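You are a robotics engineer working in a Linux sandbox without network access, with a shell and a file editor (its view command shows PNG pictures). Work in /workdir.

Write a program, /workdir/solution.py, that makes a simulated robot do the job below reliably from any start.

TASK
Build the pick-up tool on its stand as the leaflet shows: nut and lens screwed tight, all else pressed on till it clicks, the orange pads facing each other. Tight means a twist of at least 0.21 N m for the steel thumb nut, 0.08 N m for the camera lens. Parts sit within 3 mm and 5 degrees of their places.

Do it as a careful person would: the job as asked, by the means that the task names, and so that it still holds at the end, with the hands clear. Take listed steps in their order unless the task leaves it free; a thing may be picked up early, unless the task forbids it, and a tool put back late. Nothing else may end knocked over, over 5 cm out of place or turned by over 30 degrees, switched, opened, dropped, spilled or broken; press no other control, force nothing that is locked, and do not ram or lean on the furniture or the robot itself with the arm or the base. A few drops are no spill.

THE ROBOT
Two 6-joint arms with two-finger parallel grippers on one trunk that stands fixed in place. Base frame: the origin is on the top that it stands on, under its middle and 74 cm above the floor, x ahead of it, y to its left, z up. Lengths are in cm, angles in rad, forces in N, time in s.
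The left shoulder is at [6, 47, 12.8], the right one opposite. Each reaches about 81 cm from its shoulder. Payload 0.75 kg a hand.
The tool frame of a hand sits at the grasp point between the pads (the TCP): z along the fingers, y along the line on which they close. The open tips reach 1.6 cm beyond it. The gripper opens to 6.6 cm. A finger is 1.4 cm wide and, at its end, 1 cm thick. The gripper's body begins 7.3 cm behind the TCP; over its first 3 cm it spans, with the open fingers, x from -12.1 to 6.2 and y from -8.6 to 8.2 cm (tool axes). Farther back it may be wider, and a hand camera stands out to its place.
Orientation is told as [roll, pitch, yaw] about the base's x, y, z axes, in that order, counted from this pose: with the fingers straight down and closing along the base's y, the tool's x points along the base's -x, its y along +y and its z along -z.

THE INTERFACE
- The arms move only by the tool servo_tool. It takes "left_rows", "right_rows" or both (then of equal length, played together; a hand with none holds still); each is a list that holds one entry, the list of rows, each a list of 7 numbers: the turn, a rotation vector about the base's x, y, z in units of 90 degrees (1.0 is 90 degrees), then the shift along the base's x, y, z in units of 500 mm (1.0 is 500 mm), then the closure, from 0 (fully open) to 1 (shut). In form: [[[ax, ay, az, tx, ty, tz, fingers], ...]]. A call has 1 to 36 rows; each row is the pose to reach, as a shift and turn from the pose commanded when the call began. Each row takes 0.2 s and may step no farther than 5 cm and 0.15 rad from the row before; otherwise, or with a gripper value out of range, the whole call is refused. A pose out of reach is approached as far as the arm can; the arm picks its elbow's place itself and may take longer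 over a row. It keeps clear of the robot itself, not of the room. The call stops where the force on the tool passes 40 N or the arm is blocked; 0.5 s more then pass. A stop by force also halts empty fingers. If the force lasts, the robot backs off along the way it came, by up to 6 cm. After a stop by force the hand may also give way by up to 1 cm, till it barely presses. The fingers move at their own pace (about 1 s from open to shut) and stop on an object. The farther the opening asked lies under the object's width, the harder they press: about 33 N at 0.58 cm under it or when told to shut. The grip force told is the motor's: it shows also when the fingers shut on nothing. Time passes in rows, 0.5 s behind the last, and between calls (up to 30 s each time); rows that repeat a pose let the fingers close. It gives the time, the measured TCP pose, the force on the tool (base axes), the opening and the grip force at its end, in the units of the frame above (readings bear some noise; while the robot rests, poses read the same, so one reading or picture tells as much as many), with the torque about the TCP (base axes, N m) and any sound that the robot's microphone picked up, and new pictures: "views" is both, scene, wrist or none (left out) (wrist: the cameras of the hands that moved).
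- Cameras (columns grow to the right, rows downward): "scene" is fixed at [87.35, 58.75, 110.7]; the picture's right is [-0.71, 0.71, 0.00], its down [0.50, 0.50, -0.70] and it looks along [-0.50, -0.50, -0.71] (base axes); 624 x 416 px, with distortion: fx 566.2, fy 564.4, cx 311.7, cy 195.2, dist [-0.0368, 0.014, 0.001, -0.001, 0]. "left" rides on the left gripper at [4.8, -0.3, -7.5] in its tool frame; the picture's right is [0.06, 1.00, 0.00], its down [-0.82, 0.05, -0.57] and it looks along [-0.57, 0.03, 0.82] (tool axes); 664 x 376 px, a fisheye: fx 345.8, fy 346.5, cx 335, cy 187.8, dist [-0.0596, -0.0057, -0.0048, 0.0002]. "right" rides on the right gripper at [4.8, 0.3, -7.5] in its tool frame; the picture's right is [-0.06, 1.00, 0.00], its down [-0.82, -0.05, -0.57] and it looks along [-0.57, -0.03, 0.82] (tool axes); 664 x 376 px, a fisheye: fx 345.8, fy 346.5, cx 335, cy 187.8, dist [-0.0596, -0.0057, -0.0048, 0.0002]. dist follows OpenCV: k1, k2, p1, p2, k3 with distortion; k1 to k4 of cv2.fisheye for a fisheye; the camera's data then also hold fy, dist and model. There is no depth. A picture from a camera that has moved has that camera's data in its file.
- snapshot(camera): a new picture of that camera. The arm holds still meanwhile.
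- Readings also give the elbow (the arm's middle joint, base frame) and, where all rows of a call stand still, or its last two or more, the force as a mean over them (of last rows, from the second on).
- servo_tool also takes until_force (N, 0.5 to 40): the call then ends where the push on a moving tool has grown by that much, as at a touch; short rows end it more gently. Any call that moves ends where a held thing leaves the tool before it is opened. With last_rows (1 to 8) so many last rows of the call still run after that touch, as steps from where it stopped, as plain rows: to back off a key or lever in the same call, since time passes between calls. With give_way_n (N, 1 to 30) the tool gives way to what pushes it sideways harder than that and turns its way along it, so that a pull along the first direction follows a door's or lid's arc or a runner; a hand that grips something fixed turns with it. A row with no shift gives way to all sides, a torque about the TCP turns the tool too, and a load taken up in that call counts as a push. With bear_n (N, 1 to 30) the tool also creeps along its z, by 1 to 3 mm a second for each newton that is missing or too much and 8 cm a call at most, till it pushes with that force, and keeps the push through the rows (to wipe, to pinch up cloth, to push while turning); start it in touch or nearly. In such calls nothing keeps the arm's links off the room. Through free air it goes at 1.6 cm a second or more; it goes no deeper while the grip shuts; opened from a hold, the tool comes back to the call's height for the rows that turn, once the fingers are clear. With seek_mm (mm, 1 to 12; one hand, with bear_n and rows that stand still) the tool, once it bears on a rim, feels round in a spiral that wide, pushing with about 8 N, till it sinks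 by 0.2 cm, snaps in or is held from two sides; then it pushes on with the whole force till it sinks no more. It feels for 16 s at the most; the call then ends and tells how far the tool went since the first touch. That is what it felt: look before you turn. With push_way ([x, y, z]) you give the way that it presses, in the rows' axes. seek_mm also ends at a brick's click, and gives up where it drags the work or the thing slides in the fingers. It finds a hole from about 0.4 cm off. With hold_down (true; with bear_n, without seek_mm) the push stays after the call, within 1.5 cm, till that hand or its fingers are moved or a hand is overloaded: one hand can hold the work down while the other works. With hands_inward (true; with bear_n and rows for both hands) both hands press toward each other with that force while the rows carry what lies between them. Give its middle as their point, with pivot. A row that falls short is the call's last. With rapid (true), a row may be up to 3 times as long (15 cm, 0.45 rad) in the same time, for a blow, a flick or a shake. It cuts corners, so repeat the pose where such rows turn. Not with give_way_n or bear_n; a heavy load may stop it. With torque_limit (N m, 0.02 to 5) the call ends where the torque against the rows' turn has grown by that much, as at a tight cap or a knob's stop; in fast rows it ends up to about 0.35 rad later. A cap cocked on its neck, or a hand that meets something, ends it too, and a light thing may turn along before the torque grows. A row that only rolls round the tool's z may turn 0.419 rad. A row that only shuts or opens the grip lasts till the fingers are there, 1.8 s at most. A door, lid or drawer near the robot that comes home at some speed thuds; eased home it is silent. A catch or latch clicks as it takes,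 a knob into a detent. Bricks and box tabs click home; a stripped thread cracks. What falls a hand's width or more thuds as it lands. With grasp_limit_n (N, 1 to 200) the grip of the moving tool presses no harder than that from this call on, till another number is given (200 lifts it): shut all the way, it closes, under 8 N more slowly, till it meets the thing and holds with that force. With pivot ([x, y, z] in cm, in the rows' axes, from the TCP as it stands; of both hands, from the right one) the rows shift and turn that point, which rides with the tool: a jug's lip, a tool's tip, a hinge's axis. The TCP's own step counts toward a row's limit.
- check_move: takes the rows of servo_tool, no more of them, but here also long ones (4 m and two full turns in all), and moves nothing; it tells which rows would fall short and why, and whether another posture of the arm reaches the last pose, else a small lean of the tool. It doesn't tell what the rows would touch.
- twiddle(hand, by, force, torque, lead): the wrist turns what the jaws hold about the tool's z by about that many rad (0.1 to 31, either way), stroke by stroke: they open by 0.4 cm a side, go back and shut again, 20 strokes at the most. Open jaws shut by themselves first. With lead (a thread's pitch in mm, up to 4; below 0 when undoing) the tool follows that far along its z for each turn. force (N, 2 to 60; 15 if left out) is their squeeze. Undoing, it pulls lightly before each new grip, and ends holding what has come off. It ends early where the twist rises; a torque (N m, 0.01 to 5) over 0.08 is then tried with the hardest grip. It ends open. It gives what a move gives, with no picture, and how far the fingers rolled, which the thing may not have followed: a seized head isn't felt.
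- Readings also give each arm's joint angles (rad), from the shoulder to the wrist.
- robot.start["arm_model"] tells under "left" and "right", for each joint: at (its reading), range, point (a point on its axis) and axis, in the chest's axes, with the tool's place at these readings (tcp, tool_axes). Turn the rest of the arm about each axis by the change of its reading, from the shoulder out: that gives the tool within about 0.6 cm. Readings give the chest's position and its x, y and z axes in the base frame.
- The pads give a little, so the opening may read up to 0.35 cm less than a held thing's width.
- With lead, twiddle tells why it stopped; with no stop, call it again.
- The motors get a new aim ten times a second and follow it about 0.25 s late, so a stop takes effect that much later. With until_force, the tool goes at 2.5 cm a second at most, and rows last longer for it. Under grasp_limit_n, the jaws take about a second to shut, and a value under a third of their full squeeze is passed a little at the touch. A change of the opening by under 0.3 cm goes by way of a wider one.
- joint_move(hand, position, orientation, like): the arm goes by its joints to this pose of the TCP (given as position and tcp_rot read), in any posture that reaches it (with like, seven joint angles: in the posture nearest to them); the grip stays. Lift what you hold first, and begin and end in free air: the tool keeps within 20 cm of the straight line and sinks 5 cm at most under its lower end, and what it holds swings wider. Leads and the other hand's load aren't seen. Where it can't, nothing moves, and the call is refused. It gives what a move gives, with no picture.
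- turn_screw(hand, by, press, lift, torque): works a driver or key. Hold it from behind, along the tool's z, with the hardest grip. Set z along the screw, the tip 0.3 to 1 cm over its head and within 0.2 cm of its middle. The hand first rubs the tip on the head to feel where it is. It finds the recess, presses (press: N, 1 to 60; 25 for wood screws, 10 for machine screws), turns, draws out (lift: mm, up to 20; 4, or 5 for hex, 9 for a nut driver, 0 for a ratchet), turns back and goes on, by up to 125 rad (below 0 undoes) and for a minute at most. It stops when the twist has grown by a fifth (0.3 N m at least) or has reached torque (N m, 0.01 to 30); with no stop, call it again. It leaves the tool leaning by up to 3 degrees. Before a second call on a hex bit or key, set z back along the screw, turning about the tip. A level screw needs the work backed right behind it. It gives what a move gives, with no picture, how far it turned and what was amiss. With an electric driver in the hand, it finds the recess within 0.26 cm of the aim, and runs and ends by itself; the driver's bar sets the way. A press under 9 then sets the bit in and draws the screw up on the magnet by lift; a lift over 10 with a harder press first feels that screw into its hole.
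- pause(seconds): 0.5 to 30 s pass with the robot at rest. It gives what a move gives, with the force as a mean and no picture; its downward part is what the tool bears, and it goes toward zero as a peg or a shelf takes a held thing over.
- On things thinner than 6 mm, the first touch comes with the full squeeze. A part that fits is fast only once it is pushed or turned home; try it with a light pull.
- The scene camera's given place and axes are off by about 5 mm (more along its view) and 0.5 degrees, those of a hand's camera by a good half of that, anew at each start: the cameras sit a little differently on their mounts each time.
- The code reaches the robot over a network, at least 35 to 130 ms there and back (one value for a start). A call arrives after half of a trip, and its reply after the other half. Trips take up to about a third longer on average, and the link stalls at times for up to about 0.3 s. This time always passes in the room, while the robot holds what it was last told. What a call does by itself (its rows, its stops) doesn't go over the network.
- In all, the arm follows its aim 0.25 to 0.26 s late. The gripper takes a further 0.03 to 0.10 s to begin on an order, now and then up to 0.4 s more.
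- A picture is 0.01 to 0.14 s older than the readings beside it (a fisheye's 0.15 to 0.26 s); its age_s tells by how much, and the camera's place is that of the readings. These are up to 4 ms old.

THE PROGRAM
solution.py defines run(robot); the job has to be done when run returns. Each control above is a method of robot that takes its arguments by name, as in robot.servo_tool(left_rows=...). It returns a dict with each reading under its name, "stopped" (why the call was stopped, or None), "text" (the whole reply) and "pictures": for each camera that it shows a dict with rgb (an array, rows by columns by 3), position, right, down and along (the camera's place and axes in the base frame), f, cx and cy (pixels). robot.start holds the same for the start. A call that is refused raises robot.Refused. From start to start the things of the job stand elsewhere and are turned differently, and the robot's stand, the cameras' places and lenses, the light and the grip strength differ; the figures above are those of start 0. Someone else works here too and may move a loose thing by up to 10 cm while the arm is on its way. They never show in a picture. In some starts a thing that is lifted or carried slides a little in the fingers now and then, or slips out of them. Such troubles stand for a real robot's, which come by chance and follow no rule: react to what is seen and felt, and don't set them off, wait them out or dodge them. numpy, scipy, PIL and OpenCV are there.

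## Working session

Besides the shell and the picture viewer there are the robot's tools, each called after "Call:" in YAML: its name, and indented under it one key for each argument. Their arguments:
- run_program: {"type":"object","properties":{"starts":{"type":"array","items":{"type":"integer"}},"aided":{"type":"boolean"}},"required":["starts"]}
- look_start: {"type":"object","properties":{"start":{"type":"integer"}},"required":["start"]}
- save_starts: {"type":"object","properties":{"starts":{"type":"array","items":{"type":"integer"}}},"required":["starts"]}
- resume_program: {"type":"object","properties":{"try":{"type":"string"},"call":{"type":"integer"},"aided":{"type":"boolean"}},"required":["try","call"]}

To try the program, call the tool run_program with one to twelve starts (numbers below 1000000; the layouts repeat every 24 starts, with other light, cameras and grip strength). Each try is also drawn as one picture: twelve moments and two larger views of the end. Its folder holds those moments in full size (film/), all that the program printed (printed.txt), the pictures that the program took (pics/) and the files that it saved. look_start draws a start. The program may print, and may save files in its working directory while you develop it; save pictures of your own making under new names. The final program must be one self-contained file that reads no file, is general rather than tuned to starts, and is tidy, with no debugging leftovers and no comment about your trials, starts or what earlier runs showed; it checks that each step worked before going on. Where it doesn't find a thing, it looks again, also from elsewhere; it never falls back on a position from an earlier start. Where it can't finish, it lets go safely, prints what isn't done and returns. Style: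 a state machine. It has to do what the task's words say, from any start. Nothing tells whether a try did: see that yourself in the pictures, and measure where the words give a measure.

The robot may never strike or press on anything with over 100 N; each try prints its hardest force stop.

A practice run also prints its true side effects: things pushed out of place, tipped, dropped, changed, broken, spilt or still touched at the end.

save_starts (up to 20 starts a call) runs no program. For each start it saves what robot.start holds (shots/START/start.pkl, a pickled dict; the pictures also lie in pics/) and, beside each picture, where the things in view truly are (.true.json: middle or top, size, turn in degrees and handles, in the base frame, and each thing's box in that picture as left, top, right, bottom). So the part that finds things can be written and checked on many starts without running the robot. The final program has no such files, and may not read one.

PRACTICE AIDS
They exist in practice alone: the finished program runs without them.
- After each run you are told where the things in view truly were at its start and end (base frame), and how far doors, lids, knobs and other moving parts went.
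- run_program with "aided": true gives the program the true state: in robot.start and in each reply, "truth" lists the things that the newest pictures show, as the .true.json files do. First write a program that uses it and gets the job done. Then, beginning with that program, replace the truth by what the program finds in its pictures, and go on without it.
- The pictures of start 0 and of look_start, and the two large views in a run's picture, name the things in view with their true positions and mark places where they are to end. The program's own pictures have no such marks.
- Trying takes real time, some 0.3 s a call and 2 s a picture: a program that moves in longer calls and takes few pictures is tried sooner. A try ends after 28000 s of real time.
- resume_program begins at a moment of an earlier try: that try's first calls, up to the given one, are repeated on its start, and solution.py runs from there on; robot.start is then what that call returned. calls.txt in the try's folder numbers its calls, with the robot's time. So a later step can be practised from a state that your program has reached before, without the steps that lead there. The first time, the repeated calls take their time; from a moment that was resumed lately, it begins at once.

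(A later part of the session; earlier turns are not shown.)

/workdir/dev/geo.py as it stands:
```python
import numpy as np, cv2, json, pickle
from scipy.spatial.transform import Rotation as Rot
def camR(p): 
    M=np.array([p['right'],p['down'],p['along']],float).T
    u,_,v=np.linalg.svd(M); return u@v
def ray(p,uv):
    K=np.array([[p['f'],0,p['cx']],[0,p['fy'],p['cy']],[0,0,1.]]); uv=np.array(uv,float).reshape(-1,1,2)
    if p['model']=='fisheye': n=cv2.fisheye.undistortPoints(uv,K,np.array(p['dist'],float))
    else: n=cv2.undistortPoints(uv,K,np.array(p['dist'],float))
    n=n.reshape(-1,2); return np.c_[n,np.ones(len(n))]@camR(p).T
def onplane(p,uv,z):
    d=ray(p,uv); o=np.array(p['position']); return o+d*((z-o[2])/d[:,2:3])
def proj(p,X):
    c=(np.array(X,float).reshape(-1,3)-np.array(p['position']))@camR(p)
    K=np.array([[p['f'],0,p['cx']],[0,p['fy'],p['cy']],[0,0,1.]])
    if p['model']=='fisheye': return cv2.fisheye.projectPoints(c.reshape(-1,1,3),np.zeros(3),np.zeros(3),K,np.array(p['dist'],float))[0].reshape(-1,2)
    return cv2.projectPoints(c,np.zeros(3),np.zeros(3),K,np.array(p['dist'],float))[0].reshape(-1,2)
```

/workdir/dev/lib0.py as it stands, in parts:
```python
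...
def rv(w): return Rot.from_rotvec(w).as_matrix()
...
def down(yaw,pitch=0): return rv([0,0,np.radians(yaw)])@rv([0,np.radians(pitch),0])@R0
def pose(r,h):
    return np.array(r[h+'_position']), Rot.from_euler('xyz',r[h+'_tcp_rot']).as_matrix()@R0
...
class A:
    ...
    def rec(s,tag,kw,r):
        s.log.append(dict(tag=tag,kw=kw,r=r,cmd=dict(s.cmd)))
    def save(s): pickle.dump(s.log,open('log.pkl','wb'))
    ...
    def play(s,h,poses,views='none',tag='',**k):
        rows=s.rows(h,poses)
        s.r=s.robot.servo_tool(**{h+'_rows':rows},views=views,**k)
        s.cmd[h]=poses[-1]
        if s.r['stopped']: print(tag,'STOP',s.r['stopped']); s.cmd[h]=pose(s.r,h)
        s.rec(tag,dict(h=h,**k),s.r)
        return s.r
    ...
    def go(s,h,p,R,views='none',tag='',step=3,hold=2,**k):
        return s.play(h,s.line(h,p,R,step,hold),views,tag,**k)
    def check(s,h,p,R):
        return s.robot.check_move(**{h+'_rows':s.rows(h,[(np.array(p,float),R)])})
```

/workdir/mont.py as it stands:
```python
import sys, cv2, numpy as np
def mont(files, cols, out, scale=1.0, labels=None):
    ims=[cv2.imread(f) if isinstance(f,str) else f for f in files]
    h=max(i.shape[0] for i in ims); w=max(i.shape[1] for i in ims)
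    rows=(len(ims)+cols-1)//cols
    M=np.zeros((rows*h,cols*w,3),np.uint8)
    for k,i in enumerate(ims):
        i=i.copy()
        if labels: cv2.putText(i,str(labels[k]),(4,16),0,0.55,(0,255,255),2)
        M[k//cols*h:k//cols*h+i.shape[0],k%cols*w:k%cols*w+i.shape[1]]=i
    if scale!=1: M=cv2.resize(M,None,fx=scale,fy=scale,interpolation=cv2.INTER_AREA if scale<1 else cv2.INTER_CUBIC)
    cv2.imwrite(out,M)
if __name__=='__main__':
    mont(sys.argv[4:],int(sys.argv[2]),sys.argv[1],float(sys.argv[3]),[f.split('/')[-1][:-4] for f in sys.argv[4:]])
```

View /workdir/v/a.png

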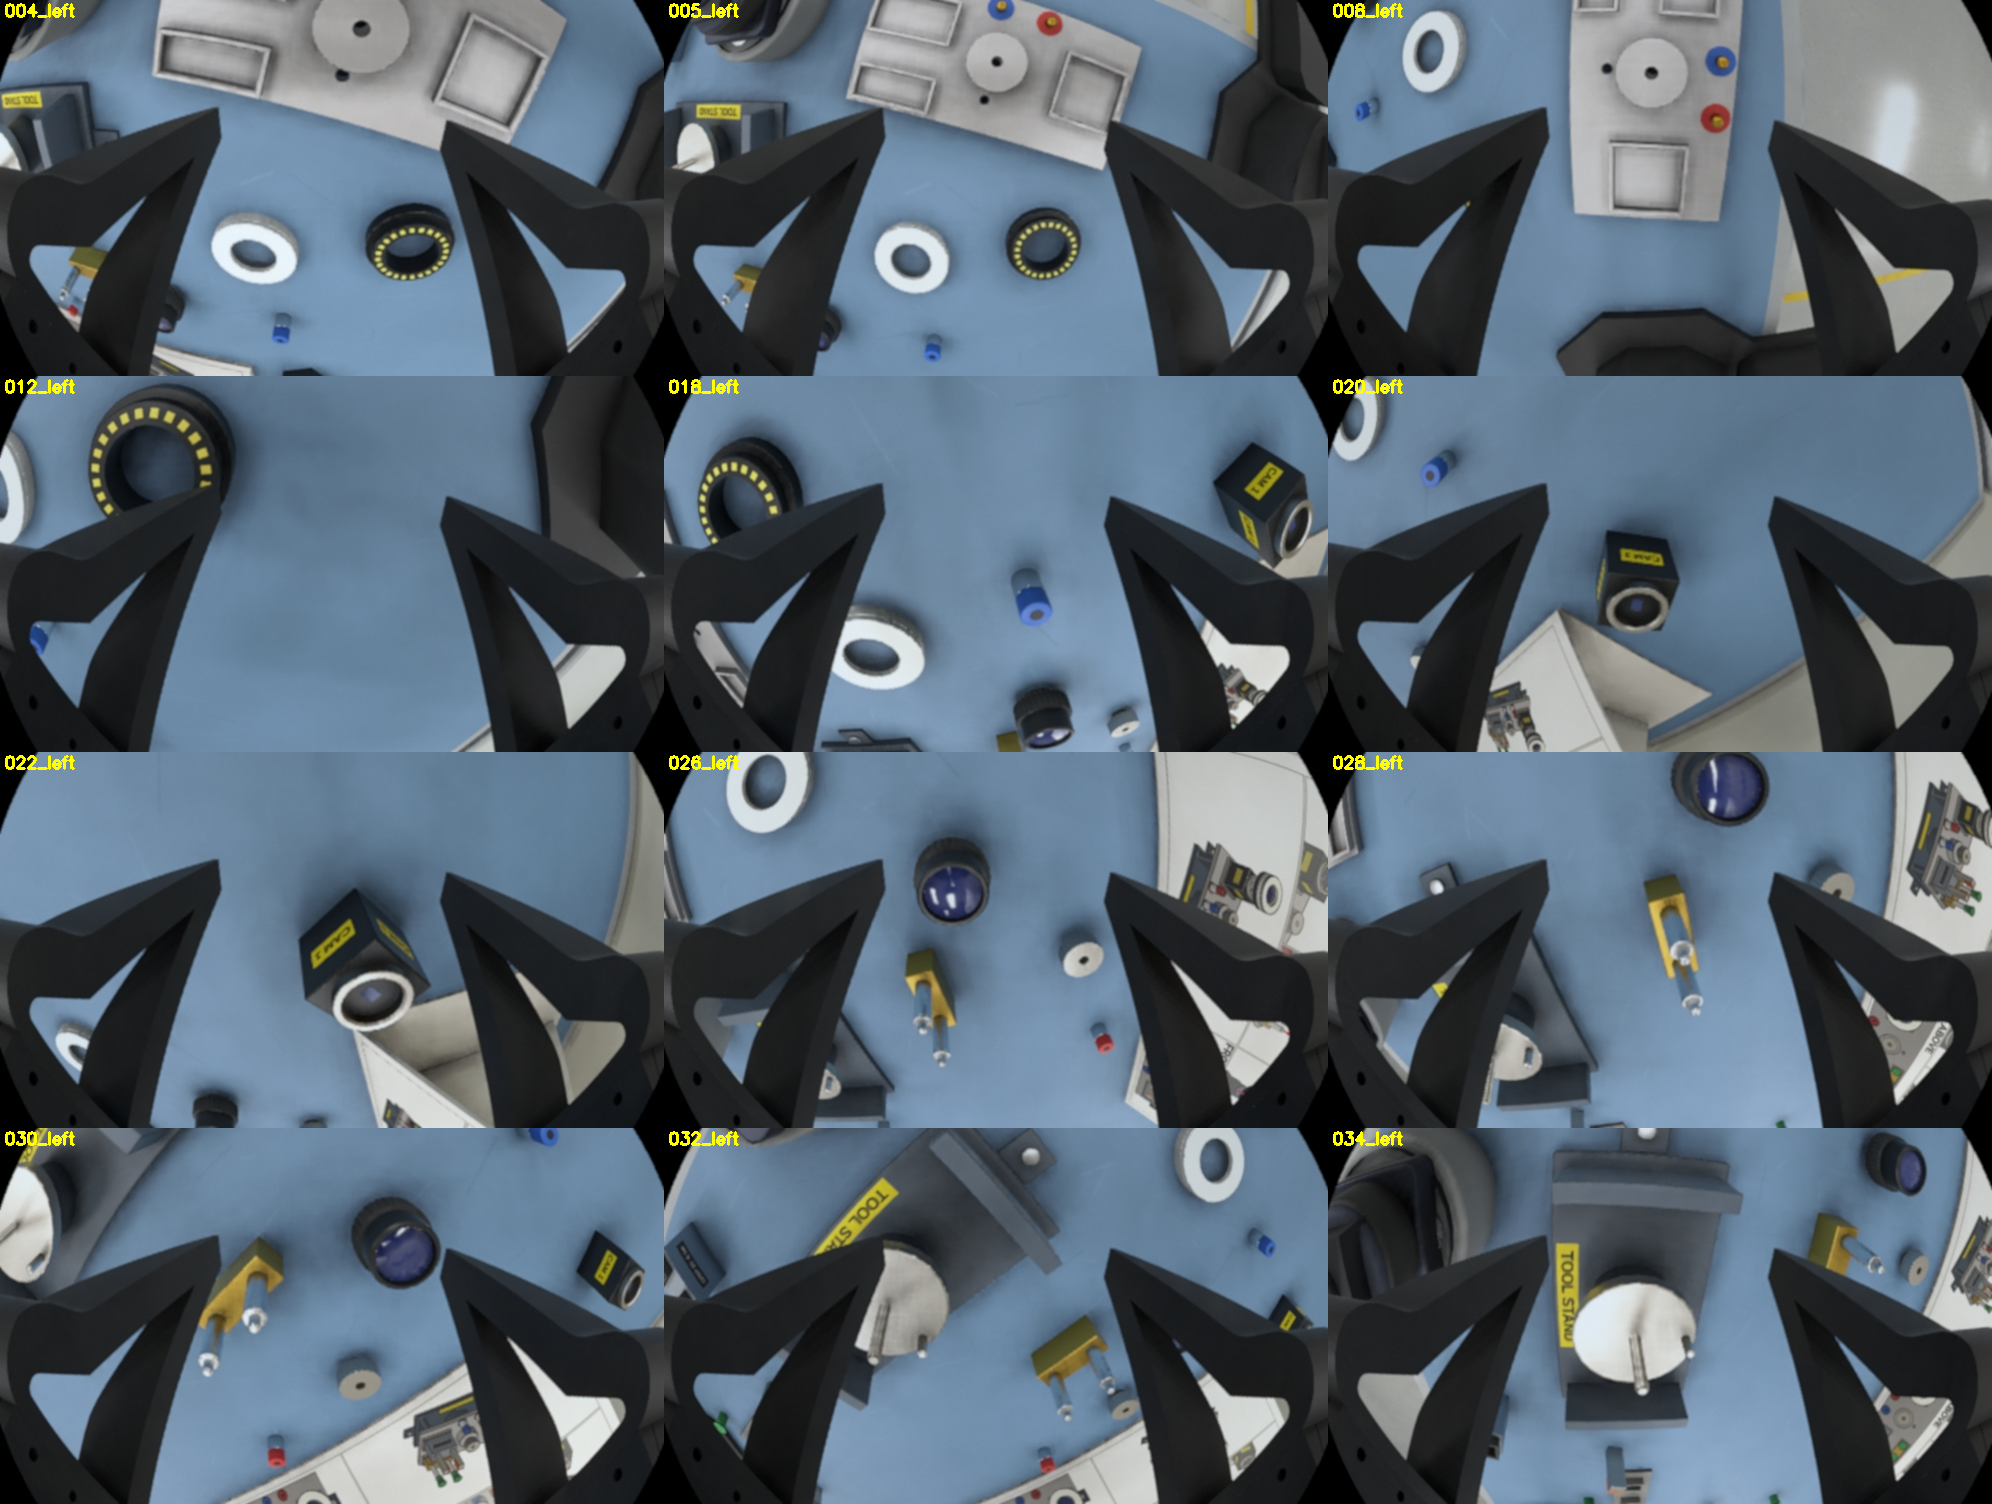

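```bash
cd /workdir; python3 -c "
import pickle,numpy as np
np.set_printoptions(precision=3,suppress=True,linewidth=150)
from scipy.spatial.transform import Rotation as Rot
for s in [0,1,7]:
  d=pickle.load(open(f'shots/{s}/start.pkl','rb'))
  for h in ['left','right']:
    m=d['arm_model'][h]; P=np.array(m['point']);A=np.array(m['axis']);q=np.array(m['at']);tcp=np.array(m['tcp']);T=np.array(m['tool_axes']).T
    for j in range(7):
        if j==2: continue
        R=Rot.from_rotvec(-A[j]*q[j]).as_matrix(); o=P[j].copy()
        P[j:]=(P[j:]-o)@R.T+o; A[j:]=A[j:]@R.T; tcp=R@(tcp-o)+o; T=R@T
    print(s,h,P[[0,1,3,4,5,6]].round(2).tolist(),A[[0,1,3,4,5,6]].round(3).tolist(),tcp,T.T.round(3).tolist())
"
```

```text
0 left [[6.0, 47.0, -4.8], [6.0, 47.0, 0.0], [11.95, 47.0, 30.01], [11.95, 47.0, 50.0], [11.94, 47.0, 60.0], [11.94, 47.0, 70.47]] [[0.0, 0.0, -1.0], [-0.0, 1.0, 0.0], [-0.0, 1.0, 0.0], [0.0, -0.0, -1.0], [-0.0, 1.0, -0.0], [0.0, -0.0, -1.0]] [11.928 46.994 79.975] [[1.0, -0.001, 0.001], [0.001, 1.0, -0.0], [-0.001, 0.0, 1.0]]
0 right [[6.0, -47.0, -4.8], [6.0, -47.0, 0.0], [11.95, -47.0, 30.0], [11.95, -47.0, 50.0], [11.95, -46.99, 60.01], [11.95, -47.0, 70.49]] [[0.0, 0.0, 1.0], [0.0, 1.0, 0.0], [0.0, 1.0, 0.0], [0.0, 0.0, 1.0], [0.0, 1.0, -0.0], [-0.0, -0.0, 1.0]] [ 11.939 -47.003  79.99 ] [[1.0, 0.001, 0.001], [-0.001, 1.0, 0.0], [-0.001, -0.0, 1.0]]
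1 left [[6.0, 47.0, -4.8], [6.0, 47.0, 0.0], [11.95, 47.0, 30.01], [11.96, 47.0, 50.01], [11.95, 47.0, 60.01], [11.95, 47.0, 70.49]] [[0.0, 0.0, -1.0], [0.0, 1.0, 0.0], [0.0, 1.0, -0.0], [0.0, -0.0, -1.0], [0.0, 1.0, -0.0], [0.0, -0.0, -1.0]] [11.944 46.997 79.982] [[1.0, -0.001, 0.001], [0.001, 1.0, -0.0], [-0.001, 0.0, 1.0]]
1 right [[6.0, -47.0, -4.8], [6.0, -47.0, 0.0], [11.96, -47.0, 30.01], [11.97, -47.0, 50.0], [11.96, -46.99, 60.0], [11.96, -47.0, 70.47]] [[0.0, 0.0, 1.0], [0.0, 1.0, 0.0], [0.0, 1.0, 0.0], [-0.0, 0.0, 1.0], [-0.0, 1.0, -0.0], [-0.0, 0.0, 1.0]] [ 11.95  -46.996  79.972] [[1.0, 0.001, 0.001], [-0.001, 1.0, -0.0], [-0.001, 0.0, 1.0]]
7 left [[6.0, 47.0, -4.8], [6.0, 47.0, 0.0], [11.95, 47.0, 30.0], [11.95, 47.0, 50.0], [11.96, 47.0, 60.0], [11.96, 47.0, 70.48]] [[0.0, 0.0, -1.0], [-0.0, 1.0, 0.0], [-0.0, 1.0, 0.0], [-0.0, 0.0, -1.0], [0.0, 1.0, 0.0], [-0.0, 0.0, -1.0]] [11.958 47.002 79.969] [[1.0, -0.001, 0.001], [0.001, 1.0, 0.0], [-0.001, -0.0, 1.0]]
7 right [[6.0, -47.0, -4.8], [6.0, -47.0, 0.0], [11.95, -47.0, 30.01], [11.95, -46.99, 50.01], [11.95, -47.0, 60.01], [11.95, -47.0, 70.48]] [[0.0, 0.0, 1.0], [0.0, 1.0, -0.0], [0.0, 1.0, -0.0], [-0.0, 0.0, 1.0], [0.0, 1.0, -0.0], [-0.0, 0.0, 1.0]] [ 11.942 -46.999  79.98 ] [[1.0, 0.001, 0.001], [-0.001, 1.0, -0.0], [-0.001, 0.0, 1.0]]
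```

```bash
cd /workdir; cat >> dev/lib0.py <<'E'
SIGN={'left':np.array([-1,1,1,-1,1,-1.]),'right':np.ones(6)}
SH={'left':np.array([6,47,12.8]),'right':np.array([6,-47,12.8])}
def Rz(a): return rv([0,0,a])
def Ry(a): return rv([0,a,0])
def fk(h,q):
    A=Rz(q[0])@Ry(q[1]); B=A@Ry(q[2]); R=B@Rz(q[3])@Ry(q[4])@Rz(q[5])
    return SH[h]+A@[5.95,0,30]+B[:,2]*30+R[:,2]*19.98,R
def ik(h,p,R):
    w=p-R[:,2]*19.98-SH[h]; r=np.hypot(w[0],w[1]); L1=np.hypot(5.95,30); al=np.arctan2(5.95,30)
    g=np.arccos(np.clip((w@w-L1**2-900)/(60*L1),-1,1))
    q=[np.arctan2(w[1],w[0]),np.arctan2(r,w[2])-np.arctan2(30*np.sin(g),L1+30*np.cos(g))-al,g+al]
    M=(Rz(q[0])@Ry(q[1]+q[2])).T@R
    return np.array(q+[np.arctan2(M[1,2],M[0,2]),np.arccos(M[2,2]),np.arctan2(M[2,1],-M[2,0])])
def joints(r,h): return np.array(r[h+'_joint angles'])[[0,1,3,4,5,6]]*SIGN[h]
E
sed -i "s/if s.r\['stopped'\]: print(tag,'STOP',s.r\['stopped'\]); s.cmd\[h\]=pose(s.r,h)/if s.r['stopped'] or 'out of reach' in s.r['text']: print(tag,'STOP',s.r['stopped'],[l for l in s.r['text'].split('\\\\n') if len(l)>90]); s.cmd[h]=pose(s.r,h)/" dev/lib0.py; grep -n STOP dev/lib0.py
cat > dev/e2.py <<'E'
def run(robot):
    a=A(robot); t0=time.time()
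    a.go('right',[33,-40,28],down(0))
    h='left'
    a.go(h,[20,20,20],down(0))
    def stair(h,tag):
        q0=ik(h,*a.cmd[h])
        for k in [1,2,3,4,5,6,5,4,3,2,1,0,-1,-2,-3,-4,-5,-6,-5,-4,-3,-2,-1,0,1,2,3,4]:
            P=fk(h,q0+0.004*k); a.play(h,[P,P],tag=tag)
        for i in range(3):
            a.r=robot.pause(seconds=2); a.rec(tag,dict(h=h),a.r)
        a.go(h,*fk(h,q0))
    # reach map
    for hh,p in [('left',[12,-5,8]),('left',[8.3,-3,8]),('left',[12,1,13]),('left',[7.6,36.2,1.6]),('left',[10.2,35.1,1.6]),('left',[-1.4,9,1.6]),('left',[7.9,4.8,1.6]),('left',[12.5,31.5,2])]:
        az=np.degrees(np.arctan2(p[1]-SH[hh][1],p[0]-6))
        for d in range(-150,151,50):
            r=a.check(hh,p,down(az+d)); print(p,round(az+d),{k:v for k,v in r.items() if k!='text'} if d==0 and p[0]==12 else '',r['text'][:260].replace('\n',' '))
    print('time',time.time()-t0)
    stair(h,'s0')
    for p,yaw,pit in [([7,18,12],0,10),([4,18,10],40,10),([2,18,7],-40,0),([4,22,9],-90,0),([4,18,14],-90,10),([4,18,14],-130,10),([0,18,9],-180,0),([0,18,11],-230,0),([4,18,12],-130,-20),([4,20,12],-60,-25)]:
        a.go(h,p,down(yaw,pit),'wrist','plate')
    a.go(h,[14,10,18],down(-60))
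    for p,yaw,pit in [([13,-5,14],-60,0),([13,-5,14],-90,0),([14,-5,13],0,0),([16,-5,13],45,0),([16,-5,12],80,0),([14,-3,12],-45,-20),([13,-5,12],-45,0)]:
        a.go(h,p,down(yaw,pit),'wrist','stand')
    stair(h,'s1')
    a.go(h,[20,14,14],down(-45))
    for p,yaw,pit in [([19.2,13.9,5],-60,0),([19.2,13.9,4.5],-60,-25),([16.6,23.7,5],-60,0),([16.6,23.7,4.5],-60,-25),([27.9,16.1,6],-60,0),([27.9,16.1,5],-60,-25),([27.8,8,8],-60,0),([27.8,5.3,6],-60,-25),([34.8,-1.5,8],-60,0),([34.8,-1.5,4],-60,0),([34.8,-1.5,4],-60,-25),([30,0,12],-60,0),([24.9,-1.9,9],0,0),([24.9,-1.9,8],0,-25),([36,19,12],0,0),([41.3,19.1,8],-30,-20),([41.3,19.1,8],-120,0),([40,19.1,9],-200,0)]:
        a.go(h,p,down(yaw,pit),'wrist','part')
    a.go(h,[30,30,25],down(0))
    h='right'
    a.go(h,[18,-15,18],down(45))
    for p,yaw,pit in [([13,-5,14],60,0),([13,-5,14],90,0),([14,-5,13],0,0),([16,-5,13],-45,0),([16,-5,12],-80,0),([14,-7,12],45,-20),([13,-5,12],45,0)]:
        a.go(h,p,down(yaw,pit),'wrist','stand')
    a.go(h,[13,-20,14],down(45))
    for p,yaw,pit in [([12.2,-22.7,7],60,-20),([12.2,-22.7,7],150,-10),([12.2,-22.7,7],240,0),([1,-15.8,9],240,0),([1,-17,7],250,-10),([1,-15.8,9],100,0)]:
        a.go(h,p,down(yaw,pit),'wrist','part') if abs(yaw-np.degrees(np.arctan2(a.cmd[h][1][1,0],a.cmd[h][1][0,0]))%360+180)<1e9 else 0
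    a.go(h,[20,-35,14],down(45))
    stair(h,'s2')
    for g in [0.25,0.5,0.75,1.0]:
        a.g[h]=g; a.g['left']=g
        P=a.cmd[h]; a.play(h,[P]*3,'wrist','grip'); a.play('left',[a.cmd['left']]*3,'wrist','grip')
    a.save()
E
cat dev/lib0.py dev/e2.py > solution.py
```

```text
25:        if s.r['stopped'] or 'out of reach' in s.r['text']: print(tag,'STOP',s.r['stopped'],[l for l in s.r['text'].split('\n') if len(l)>90]); s.cmd[h]=pose(s.r,h)
```

Call:
run_program:
  starts: [2]

```text
start 2: the program ran to its end; ended at 259 s after 216 calls; force stops 0; side effects: none; picture: runs/006_start2/film.png
truly, at the start (base frame, cm): adapter plate middle [4.2, 18.1, 1.2], turned -98.0 degrees; steel thumb nut middle [34.8, -1.5, 1.0], turned 118.0 degrees; red air coupling middle [36.9, -11.4, 1.3], turned 116.0 degrees; blue air coupling middle [27.9, 16.1, 1.3], turned 130.0 degrees; black camera middle [41.3, 19.1, 2.5], turned -55.0 degrees; camera lens middle [27.8, 5.3, 1.8], turned -47.0 degrees; ring light middle [16.6, 23.7, 0.8], turned -102.0 degrees; white diffuser middle [19.2, 13.9, 0.6], turned -22.0 degrees; gripper body middle [1.0, -15.8, 2.0], turned 166.0 degrees; vacuum block middle [24.9, -1.9, 3.1], turned 93.0 degrees; gripper finger middle [25.2, -39.0, 2.2], turned 92.0 degrees; suction cup middle [9.3, -34.0, 1.0], turned -90.0 degrees; gripper finger middle [12.2, -22.7, 2.2], turned -109.0 degrees; suction cup middle [36.0, -40.1, 1.0], turned 149.0 degrees; leaflet middle [50.8, -7.9, 13.3], turned -88.0 degrees; finger rest middle [14.2, -31.0, 0.7], turned -90.0 degrees
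truly, at the end (base frame, cm): adapter plate middle [4.2, 18.1, 1.2], turned -98.0 degrees; steel thumb nut middle [34.8, -1.5, 1.0], turned 118.0 degrees; red air coupling middle [36.9, -11.4, 1.3], turned 116.0 degrees; blue air coupling middle [27.9, 16.1, 1.3], turned 130.0 degrees; black camera middle [41.3, 19.1, 2.5], turned -55.0 degrees; camera lens middle [27.8, 5.3, 1.8], turned -47.0 degrees; ring light middle [16.6, 23.7, 0.8], turned -102.0 degrees; white diffuser middle [19.2, 13.9, 0.6], turned -22.0 degrees; gripper body middle [1.0, -15.8, 2.0], turned 166.0 degrees; vacuum block middle [24.9, -1.9, 3.1], turned 93.0 degrees; gripper finger middle [25.2, -39.0, 2.2], turned 92.0 degrees; suction cup middle [9.3, -34.0, 1.0], turned -90.0 degrees; gripper finger middle [12.2, -22.7, 2.2], turned -109.0 degrees; suction cup middle [36.0, -40.1, 1.0], turned 149.0 degrees; finger rest middle [14.2, -31.0, 0.7], turned -90.0 degrees; leaflet middle [50.8, -7.9, 13.3], turned -88.0 degrees
ow 1: the arm would meet the robot's body; short by 1.5 cm and 0.035 rad; no clear posture reaches the last pose from here; it does with the tool turned by [-0.175, -0.192, 0.0] rad about the base axes)
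[7.9, 4.8, 1.6] -237  left hand would fall short: row 1 (row 1: joint 6 at its end (1 is at the shoulder); short by 6.6 cm and 0.541 rad; no clear posture reaches the last pose from here)
[7.9, 4.8, 1.6] -187  left hand would fall short: row 1 (row 1: joint 6 at its end (1 is at the shoulder); short by 11.8 cm and 1.326 rad; no clear posture reaches the last pose from here; it does with the tool turned by [-0.262, 0.035, 0.0] rad about the base axes)
[7.9, 4.8, 1.6] -137  left hand would fall short: row 1 (row 1: the arm would meet the robot's body; short by 1.7 cm and 0.157 rad; no clear posture reaches the last pose from here; it does with the tool turned by [0.192, 0.175, 0.0] rad about the base axes)
[7.9, 4.8, 1.6] -87  left hand would fall short: row 1 (row 1: the arm would meet the robot's body; short by 1.2 cm and 0.07 rad; no clear posture reaches the last pose from here; it does with the tool turned by [-0.192, 0.175, 0.0] rad about the base axes)
[7.9, 4.8, 1.6] -37  left hand would fall short: row 1 (row 1: the arm would meet the robot's body; short by 1.5 cm and 0.035 rad; no clear posture reaches the last pose from here)
[7.9, 4.8, 1.6] 13  every row is in reach
[7.9, 4.8, 1.6] 63  every row is in reach
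[12.5, 31.5, 2] -217  left hand would fall short: row 1 (row 1: joint 6 at its end (1 is at the shoulder); short by 5.3 cm and 0.593 rad; another posture of the arm reaches the last pose)
[12.5, 31.5, 2] -167  every row is in reach
[12.5, 31.5, 2] -117  every row is in reach
[12.5, 31.5, 2] -67  every row is in reach
[12.5, 31.5, 2] -17  left hand would fall short: row 1 (row 1: the arm would meet the robot's body; short by 0.7 cm and 0.017 rad; no clear posture reaches the last pose from here; it does with the tool turned by [0.07, 0.244, 0.0] rad about the base axes)
[12.5, 31.5, 2] 33  left hand would fall short: row 1 (row 1: the arm would meet the robot's body; short by 0.7 cm and 0.017 rad; no clear posture reaches the last pose from here; it does with the tool turned by [0.052, 0.262, 0.0] rad about the base axes)
[12.5, 31.5, 2] 83  every row is in reach
time 15.208043098449707
 STOP None ['left hand out of reach, approached as far as the arm can: row 3 (row 3: joint 6 at its end (1 is at the shoulder); short by 0.9 cm and 0.122 rad)']
```

```bash
cd /workdir; grep '^\[' runs/006_start2/printed.txt | sed -e 's/left hand would fall short: row 1 (row 1://; s/the arm would meet the robot.s body/BODY/; s/no clear posture reaches the last pose from here//; s/it does with the tool turned by//; s/rad about the base axes//; s/every row is in reach/ok/; s/joint 6 at its end (1 is at the shoulder)/J6/; s/short by//' | cut -c1-130; python3 -c "
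import sys; sys.path.insert(0,'dev')
from lib0 import *
np.set_printoptions(precision=1,suppress=True,linewidth=150)
L=pickle.load(open('runs/006_start2/log.pkl','rb'))
for tag in ['s0','s1','s2']:
  S=[e for e in L if e['tag']==tag]; h=S[0]['kw']['h']; q0=ik(h,*S[11]['cmd'][h]); print(tag,(q0*57.3))
  for e in S[3:6]+S[6:18:2]+S[18:27:2]+S[27:]:
    qc=ik(h,*e['cmd'][h]); print(round((qc-q0)[0]*1000),(qc-ik(h,*pose(e['r'],h)))*1000, np.array(e['r'][h+'_mean force']))
"
```

```text
[12, -5, 8] -233   J6;  7.1 cm and 0.541 rad; another posture of the arm reaches the last pose)
[12, -5, 8] -183   J6;  12.8 cm and 1.379 rad; another posture of the arm reaches the last pose)
[12, -5, 8] -133  ok
[12, -5, 8] -83 {'stopped': None, 'ok': '', 'pictures': {}} every row is in reach
[12, -5, 8] -33  ok
[12, -5, 8] 17  ok
[12, -5, 8] 67  ok
[8.3, -3, 8] -237   J6;  7.0 cm and 0.541 rad; another posture of the arm reaches the last pose)
[8.3, -3, 8] -187   J6;  12.7 cm and 1.344 rad; ;  [-0.157, 0.209, 0.0] )
[8.3, -3, 8] -137  ok
[8.3, -3, 8] -87  ok
[8.3, -3, 8] -37  ok
[8.3, -3, 8] 13  ok
[8.3, -3, 8] 63  ok
[12, 1, 13] -233   J6;  5.4 cm and 0.541 rad; another posture of the arm reaches the last pose)
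[12, 1, 13] -183   J6;  9.6 cm and 1.361 rad; another posture of the arm reaches the last pose)
[12, 1, 13] -133  ok
[12, 1, 13] -83 {'stopped': None, 'ok': '', 'pictures': {}} every row is in reach
[12, 1, 13] -33  ok
[12, 1, 13] 17  ok
[12, 1, 13] 67  ok
[7.6, 36.2, 1.6] -232   J6;  5.9 cm and 0.489 rad; )
[7.6, 36.2, 1.6] -182   J6;  11.2 cm and 1.274 rad; )
[7.6, 36.2, 1.6] -132   BODY;  5.5 cm and 0.471 rad; )
[7.6, 36.2, 1.6] -82   BODY;  3.3 cm and 0.175 rad; )
[7.6, 36.2, 1.6] -32   BODY;  6.8 cm and 0.14 rad; )
[7.6, 36.2, 1.6] 18   BODY;  7.4 cm and 0.087 rad; )
[7.6, 36.2, 1.6] 68   BODY;  7.3 cm and 0.314 rad; )
[10.2, 35.1, 1.6] -221   J6;  5.9 cm and 0.559 rad; )
[10.2, 35.1, 1.6] -171   BODY;  5.4 cm and 0.611 rad; )
[10.2, 35.1, 1.6] -121   BODY;  3.3 cm and 0.262 rad; )
[10.2, 35.1, 1.6] -71   BODY;  2.2 cm and 0.105 rad; ;  [0.244, 0.087, 0.0] )
[10.2, 35.1, 1.6] -21   BODY;  5.5 cm and 0.07 rad; )
[10.2, 35.1, 1.6] 29   BODY;  6.0 cm and 0.122 rad; )
[10.2, 35.1, 1.6] 79   BODY;  4.6 cm and 0.244 rad; )
[-1.4, 9, 1.6] -251   J6;  7.6 cm and 0.471 rad; another posture of the arm reaches the last pose)
[-1.4, 9, 1.6] -201   J6;  13.5 cm and 1.222 rad; )
[-1.4, 9, 1.6] -151   BODY;  7.8 cm and 0.698 rad; )
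[-1.4, 9, 1.6] -101   BODY;  4.4 cm and 0.244 rad; ;  [-0.105, -0.506, 0.0] )
[-1.4, 9, 1.6] -51  ok
[-1.4, 9, 1.6] -1   BODY;  2.7 cm and 0.0 rad; )
[-1.4, 9, 1.6] 49   BODY;  1.5 cm and 0.035 rad; ;  [-0.175, -0.192, 0.0] )
[7.9, 4.8, 1.6] -237   J6;  6.6 cm and 0.541 rad; )
[7.9, 4.8, 1.6] -187   J6;  11.8 cm and 1.326 rad; ;  [-0.262, 0.035, 0.0] )
[7.9, 4.8, 1.6] -137   BODY;  1.7 cm and 0.157 rad; ;  [0.192, 0.175, 0.0] )
[7.9, 4.8, 1.6] -87   BODY;  1.2 cm and 0.07 rad; ;  [-0.192, 0.175, 0.0] )
[7.9, 4.8, 1.6] -37   BODY;  1.5 cm and 0.035 rad; )
[7.9, 4.8, 1.6] 13  ok
[7.9, 4.8, 1.6] 63  ok
[12.5, 31.5, 2] -217   J6;  5.3 cm and 0.593 rad; another posture of the arm reaches the last pose)
[12.5, 31.5, 2] -167  ok
[12.5, 31.5, 2] -117  ok
[12.5, 31.5, 2] -67  ok
[12.5, 31.5, 2] -17   BODY;  0.7 cm and 0.017 rad; ;  [0.07, 0.244, 0.0] )
[12.5, 31.5, 2] 33   BODY;  0.7 cm and 0.017 rad; ;  [0.052, 0.262, 0.0] )
[12.5, 31.5, 2] 83  ok
s0 [-62.6 -10.1 106.6   0.   83.5 -62.6]Traceback (most recent call last):
  File "<string>", line 9, in <module>
    qc=ik(h,*e['cmd'][h]); print(round((qc-q0)[0]*1000),(qc-ik(h,*pose(e['r'],h)))*1000, np.array(e['r'][h+'_mean force']))
                                                                                                  ~~~~~~^^^^^^^^^^^^^^^^^
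KeyError: 'left_mean force'
```

```bash
cd /workdir; python3 -c "
import sys; sys.path.insert(0,'dev')
from lib0 import *
np.set_printoptions(precision=1,suppress=True,linewidth=150)
L=pickle.load(open('runs/006_start2/log.pkl','rb'))
for tag in ['s0','s1','s2']:
  S=[e for e in L if e['tag']==tag]; h=S[0]['kw']['h']; q0=ik(h,*S[11]['cmd'][h]); print(tag,(q0*57.3))
  for e in S[3:6]+S[6:18:2]+S[17:27:2]+S[26:]:
    qc=ik(h,*e['cmd'][h]); print(round((qc-q0)[0]*1000),(qc-ik(h,*pose(e['r'],h)))*1000, np.array(e['r'][h+'_wrist_force']))
"
```

```text
s0 [-62.6 -10.1 106.6   0.   83.5 -62.6]
16 [ 10.9  20.  -12.1  -1.4   7.3   9. ] [-2.  -0.7  1.9]
20 [10.  15.  -6.1 -1.7  2.5  7.5] [-0.9  1.1  1. ]
24 [13.  17.4 -5.2 -3.4  2.9 11.2] [-1.4 -0.4  2.7]
20 [ 8.9 12.2 -8.  -3.8 -3.   6.6] [-3.1  1.6 -0.3]
12 [  1.6   4.9 -16.7  -5.4   7.1  -0.3] [ 3.4 -6.   0.7]
4 [ -0.4   2.7 -22.2  -7.4   3.5  -1. ] [ 0.6  0.1 -4.3]
-4 [ -0.5  -2.3 -18.9  -3.7  -1.1  -0.6] [ 1.2  1.  -5.7]
-12 [ -0.3  -3.5 -16.8  -6.1   0.3  -1. ] [ 0.8  1.2 -5.1]
-20 [ -0.1  -3.2 -10.9  -5.1  -4.2   2.2] [ 2.2 -0.1 -4. ]
-24 [ -1.5  -3.1 -15.6  -4.8  -2.5   1.3] [ 1.8  0.3 -4. ]
-16 [ 6.6  7.  -7.2 -5.3  1.5  9.2] [ 2.1 -2.4  0. ]
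-8 [10.7 13.4 -2.4 -4.3  4.3 14.1] [-0.5 -1.2  3.1]
0 [11.6 14.7 -3.6 -6.7  2.3 12.2] [-0.5 -1.2  2.2]
8 [11.7 17.4 -7.  -6.5  5.3 10.4] [-0.4 -2.6  2.6]
12 [13.5 11.8 -2.6 -4.7 -0.7 11.4] [-1.1 -1.2  4. ]
16 [14.6 15.8 -4.5 -6.3  3.1 12.3] [ 0.  -2.4  4.1]
16 [14.3 15.4 -5.8 -7.2  3.1 12.1] [-0.8 -1.2  3.6]
16 [12.9 14.9 -6.3 -5.4  3.2 12.5] [-1.  -1.6  3.3]
16 [12.9 14.  -6.5 -6.4  2.4 12.6] [-1.3  0.2  2.1]
s1 [-82.3  36.2  56.8  -0.   87.1 -37.3]
16 [  4.6  17.2 -28.9   6.9  23.3   1.3] [-0.1 -2.   2.9]
20 [  4.8   9.3 -24.6   4.3  10.5   1.3] [-3.1 11.  -1.2]
24 [  3.1  11.5 -21.1   9.9  15.8  -0.6] [-1.1  0.4  2.7]
20 [ -0.7   7.4 -25.1   4.9  15.   -4.2] [-0.4  0.3  0.6]
12 [ -9.2   0.1 -28.6   7.5   9.4 -13.2] [-1.3 12.  -2.9]
4 [ -8.2  -7.3 -36.3   2.5  22.3 -11.9] [ 2.3 -5.8 -2.3]
-4 [ -6.  -14.3 -33.5   3.9  15.5 -10.3] [ 0.8  2.9 -5.4]
-12 [ -6.3 -18.2 -32.6   4.1  12.   -9.1] [ 1.5 -3.7 -3.6]
-20 [ -4.4 -16.8 -33.3  -0.3  11.9  -5.5] [ 1.4  2.7 -5.9]
-24 [ -3.4 -13.  -39.   -0.1  20.7  -5.2] [ 0.5 -3.1 -3.7]
-16 [  4.8  -3.2 -31.8   7.9  21.4   3.3] [-0.2 -5.   0.1]
-8 [  2.7   5.1 -32.7   9.5  23.6   1.8] [ 0.2 -9.2  1.5]
0 [  6.5  12.5 -29.2   0.8  17.3   4.9] [-1.   2.8  0.5]
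8 [  4.7  17.  -32.    5.6  22.1   1.2] [-0.3 -4.3  3.9]
12 [  3.8  14.1 -30.1   6.7  15.7   0.3] [-2.7  8.9  0.2]
16 [  3.7  11.6 -24.2   5.2  12.9   0.3] [-1.6  3.6  1.5]
16 [  3.3  12.1 -26.5   5.2  14.7  -0.1] [-1.7  2.3  1.1]
16 [  2.7  11.9 -27.1   4.9  14.1  -0.7] [-1.1  3.2  1.2]
16 [  2.2  12.  -28.3   4.9  15.2  -1.2] [-0.8  3.6  1.5]
s2 [ 40.6 -31.5 136.    0.   75.5  -4.4]
16 [ 35.7  18.1  21.1 -20.6 -36.9  41.6] [ 1.  -1.2  3.2]
20 [ 34.9  22.5  17.8 -19.8 -38.1  39.1] [2.7 0.2 1.2]
24 [ 35.4  24.9  18.8 -22.6 -37.   38.9] [-0.8  0.7  3.6]
20 [ 30.8  19.6  14.8 -20.3 -41.1  35. ] [-1.4  0.1  1.4]
12 [ 32.5  17.1   8.1 -23.9 -41.9  36.2] [ 0.2  0.6 -2.2]
4 [ 27.2  17.3   0.9 -23.5 -39.1  31.5] [-2.4  1.3 -4.3]
-4 [ 28.4  19.1   2.4 -21.7 -32.4  34.9] [ 0.6  1.6 -1.8]
-12 [ 26.2  14.2   2.  -23.5 -34.4  30.4] [-0.4  1.7 -4.4]
-20 [ 26.4   9.    7.6 -25.3 -36.9  33.2] [ 0.3  0.3 -4.5]
-24 [ 30.2   9.    8.9 -24.1 -38.4  36.6] [ 0.  -1.6 -4.5]
-16 [ 38.3  15.7  16.6 -26.2 -37.2  46.2] [-1.4 -0.3  1.2]
-8 [ 34.2  21.2  20.9 -24.  -36.9  39.3] [ 1.8 -0.8  2.4]
0 [ 32.3  19.5  17.7 -22.2 -32.6  36.8] [ 2.2 -1.7  1.6]
8 [ 33.5  19.3  14.8 -22.8 -30.4  38.7] [ 2.4 -1.   4. ]
12 [ 28.7  23.4  13.9 -19.2 -30.2  31.9] [ 2.1 -0.2  2.4]
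16 [ 32.1  23.3  15.9 -19.  -34.5  35.7] [3.6 0.1 2.9]
16 [ 31.4  24.1  14.3 -19.  -33.8  35.1] [2.2 0.3 2.4]
16 [ 29.9  23.5  13.6 -18.9 -34.4  33.5] [ 2.2 -0.6  1.4]
16 [ 29.   22.9  13.3 -18.8 -35.3  32.6] [ 2.1 -0.4  1.1]
```

```bash
cd /workdir
cat > dev/crop.py <<'E'
import sys; sys.path.insert(0,'/workdir/dev'); sys.path.insert(0,'/workdir')
from geo import *
from mont import mont
def pics():
    out=[]
    for run in ['005','006']:
        for i,e in enumerate(pickle.load(open(f'/workdir/runs/{run}_start2/log.pkl','rb'))):
            for h in ['left','right']:
                if h in e['r'].get('pictures',{}): out.append((f'{run}.{i}{h[0]}',h,e['r']['pictures'][h],e['r']))
    return out
def crop(p,X,rad,size=300):
    uv=proj(p,X)[0]; d=np.linalg.norm(np.array(X)-p['position']); r=rad/d*346
    M=np.array([[2*r/size,0,uv[0]-r],[0,2*r/size,uv[1]-r]])
    return cv2.warpAffine(p['rgb'][...,::-1],M,(size,size),flags=cv2.INTER_CUBIC|cv2.WARP_INVERSE_MAP)[::-1,::-1]
if __name__=='__main__':
    P=pics(); ims=[];lab=[]
    for X,rad in [([34.8,-1.5,1],3),([27.9,16.1,1.3],3),([27.8,5.3,1.8],4),([16.6,23.7,.8],4.5),([19.2,13.9,.6],4.5),([41.3,19.1,2.5],5),([1,-15.8,2],5),([24.9,-1.9,3],5),([12.2,-22.7,2.2],4),([36,-40.1,1],3)]:
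        c=[]
        for n,h,p,r in P:
            uv=proj(p,X)[0]; d=np.linalg.norm(np.array(X)-p['position'])
            if (np.array(X)-p['position'])@p['along']>0 and 200<uv[0]<460 and 40<uv[1]<320: c.append((d,n,p))
        c.sort(key=lambda t:t[0])
        for d,n,p in (c*3)[:3]: ims.append(crop(p,X,rad)); lab.append(n)
    mont(ims,6,'/workdir/v/a.png',1,lab)
E
python3 dev/crop.py
```

```text
(no output)
```

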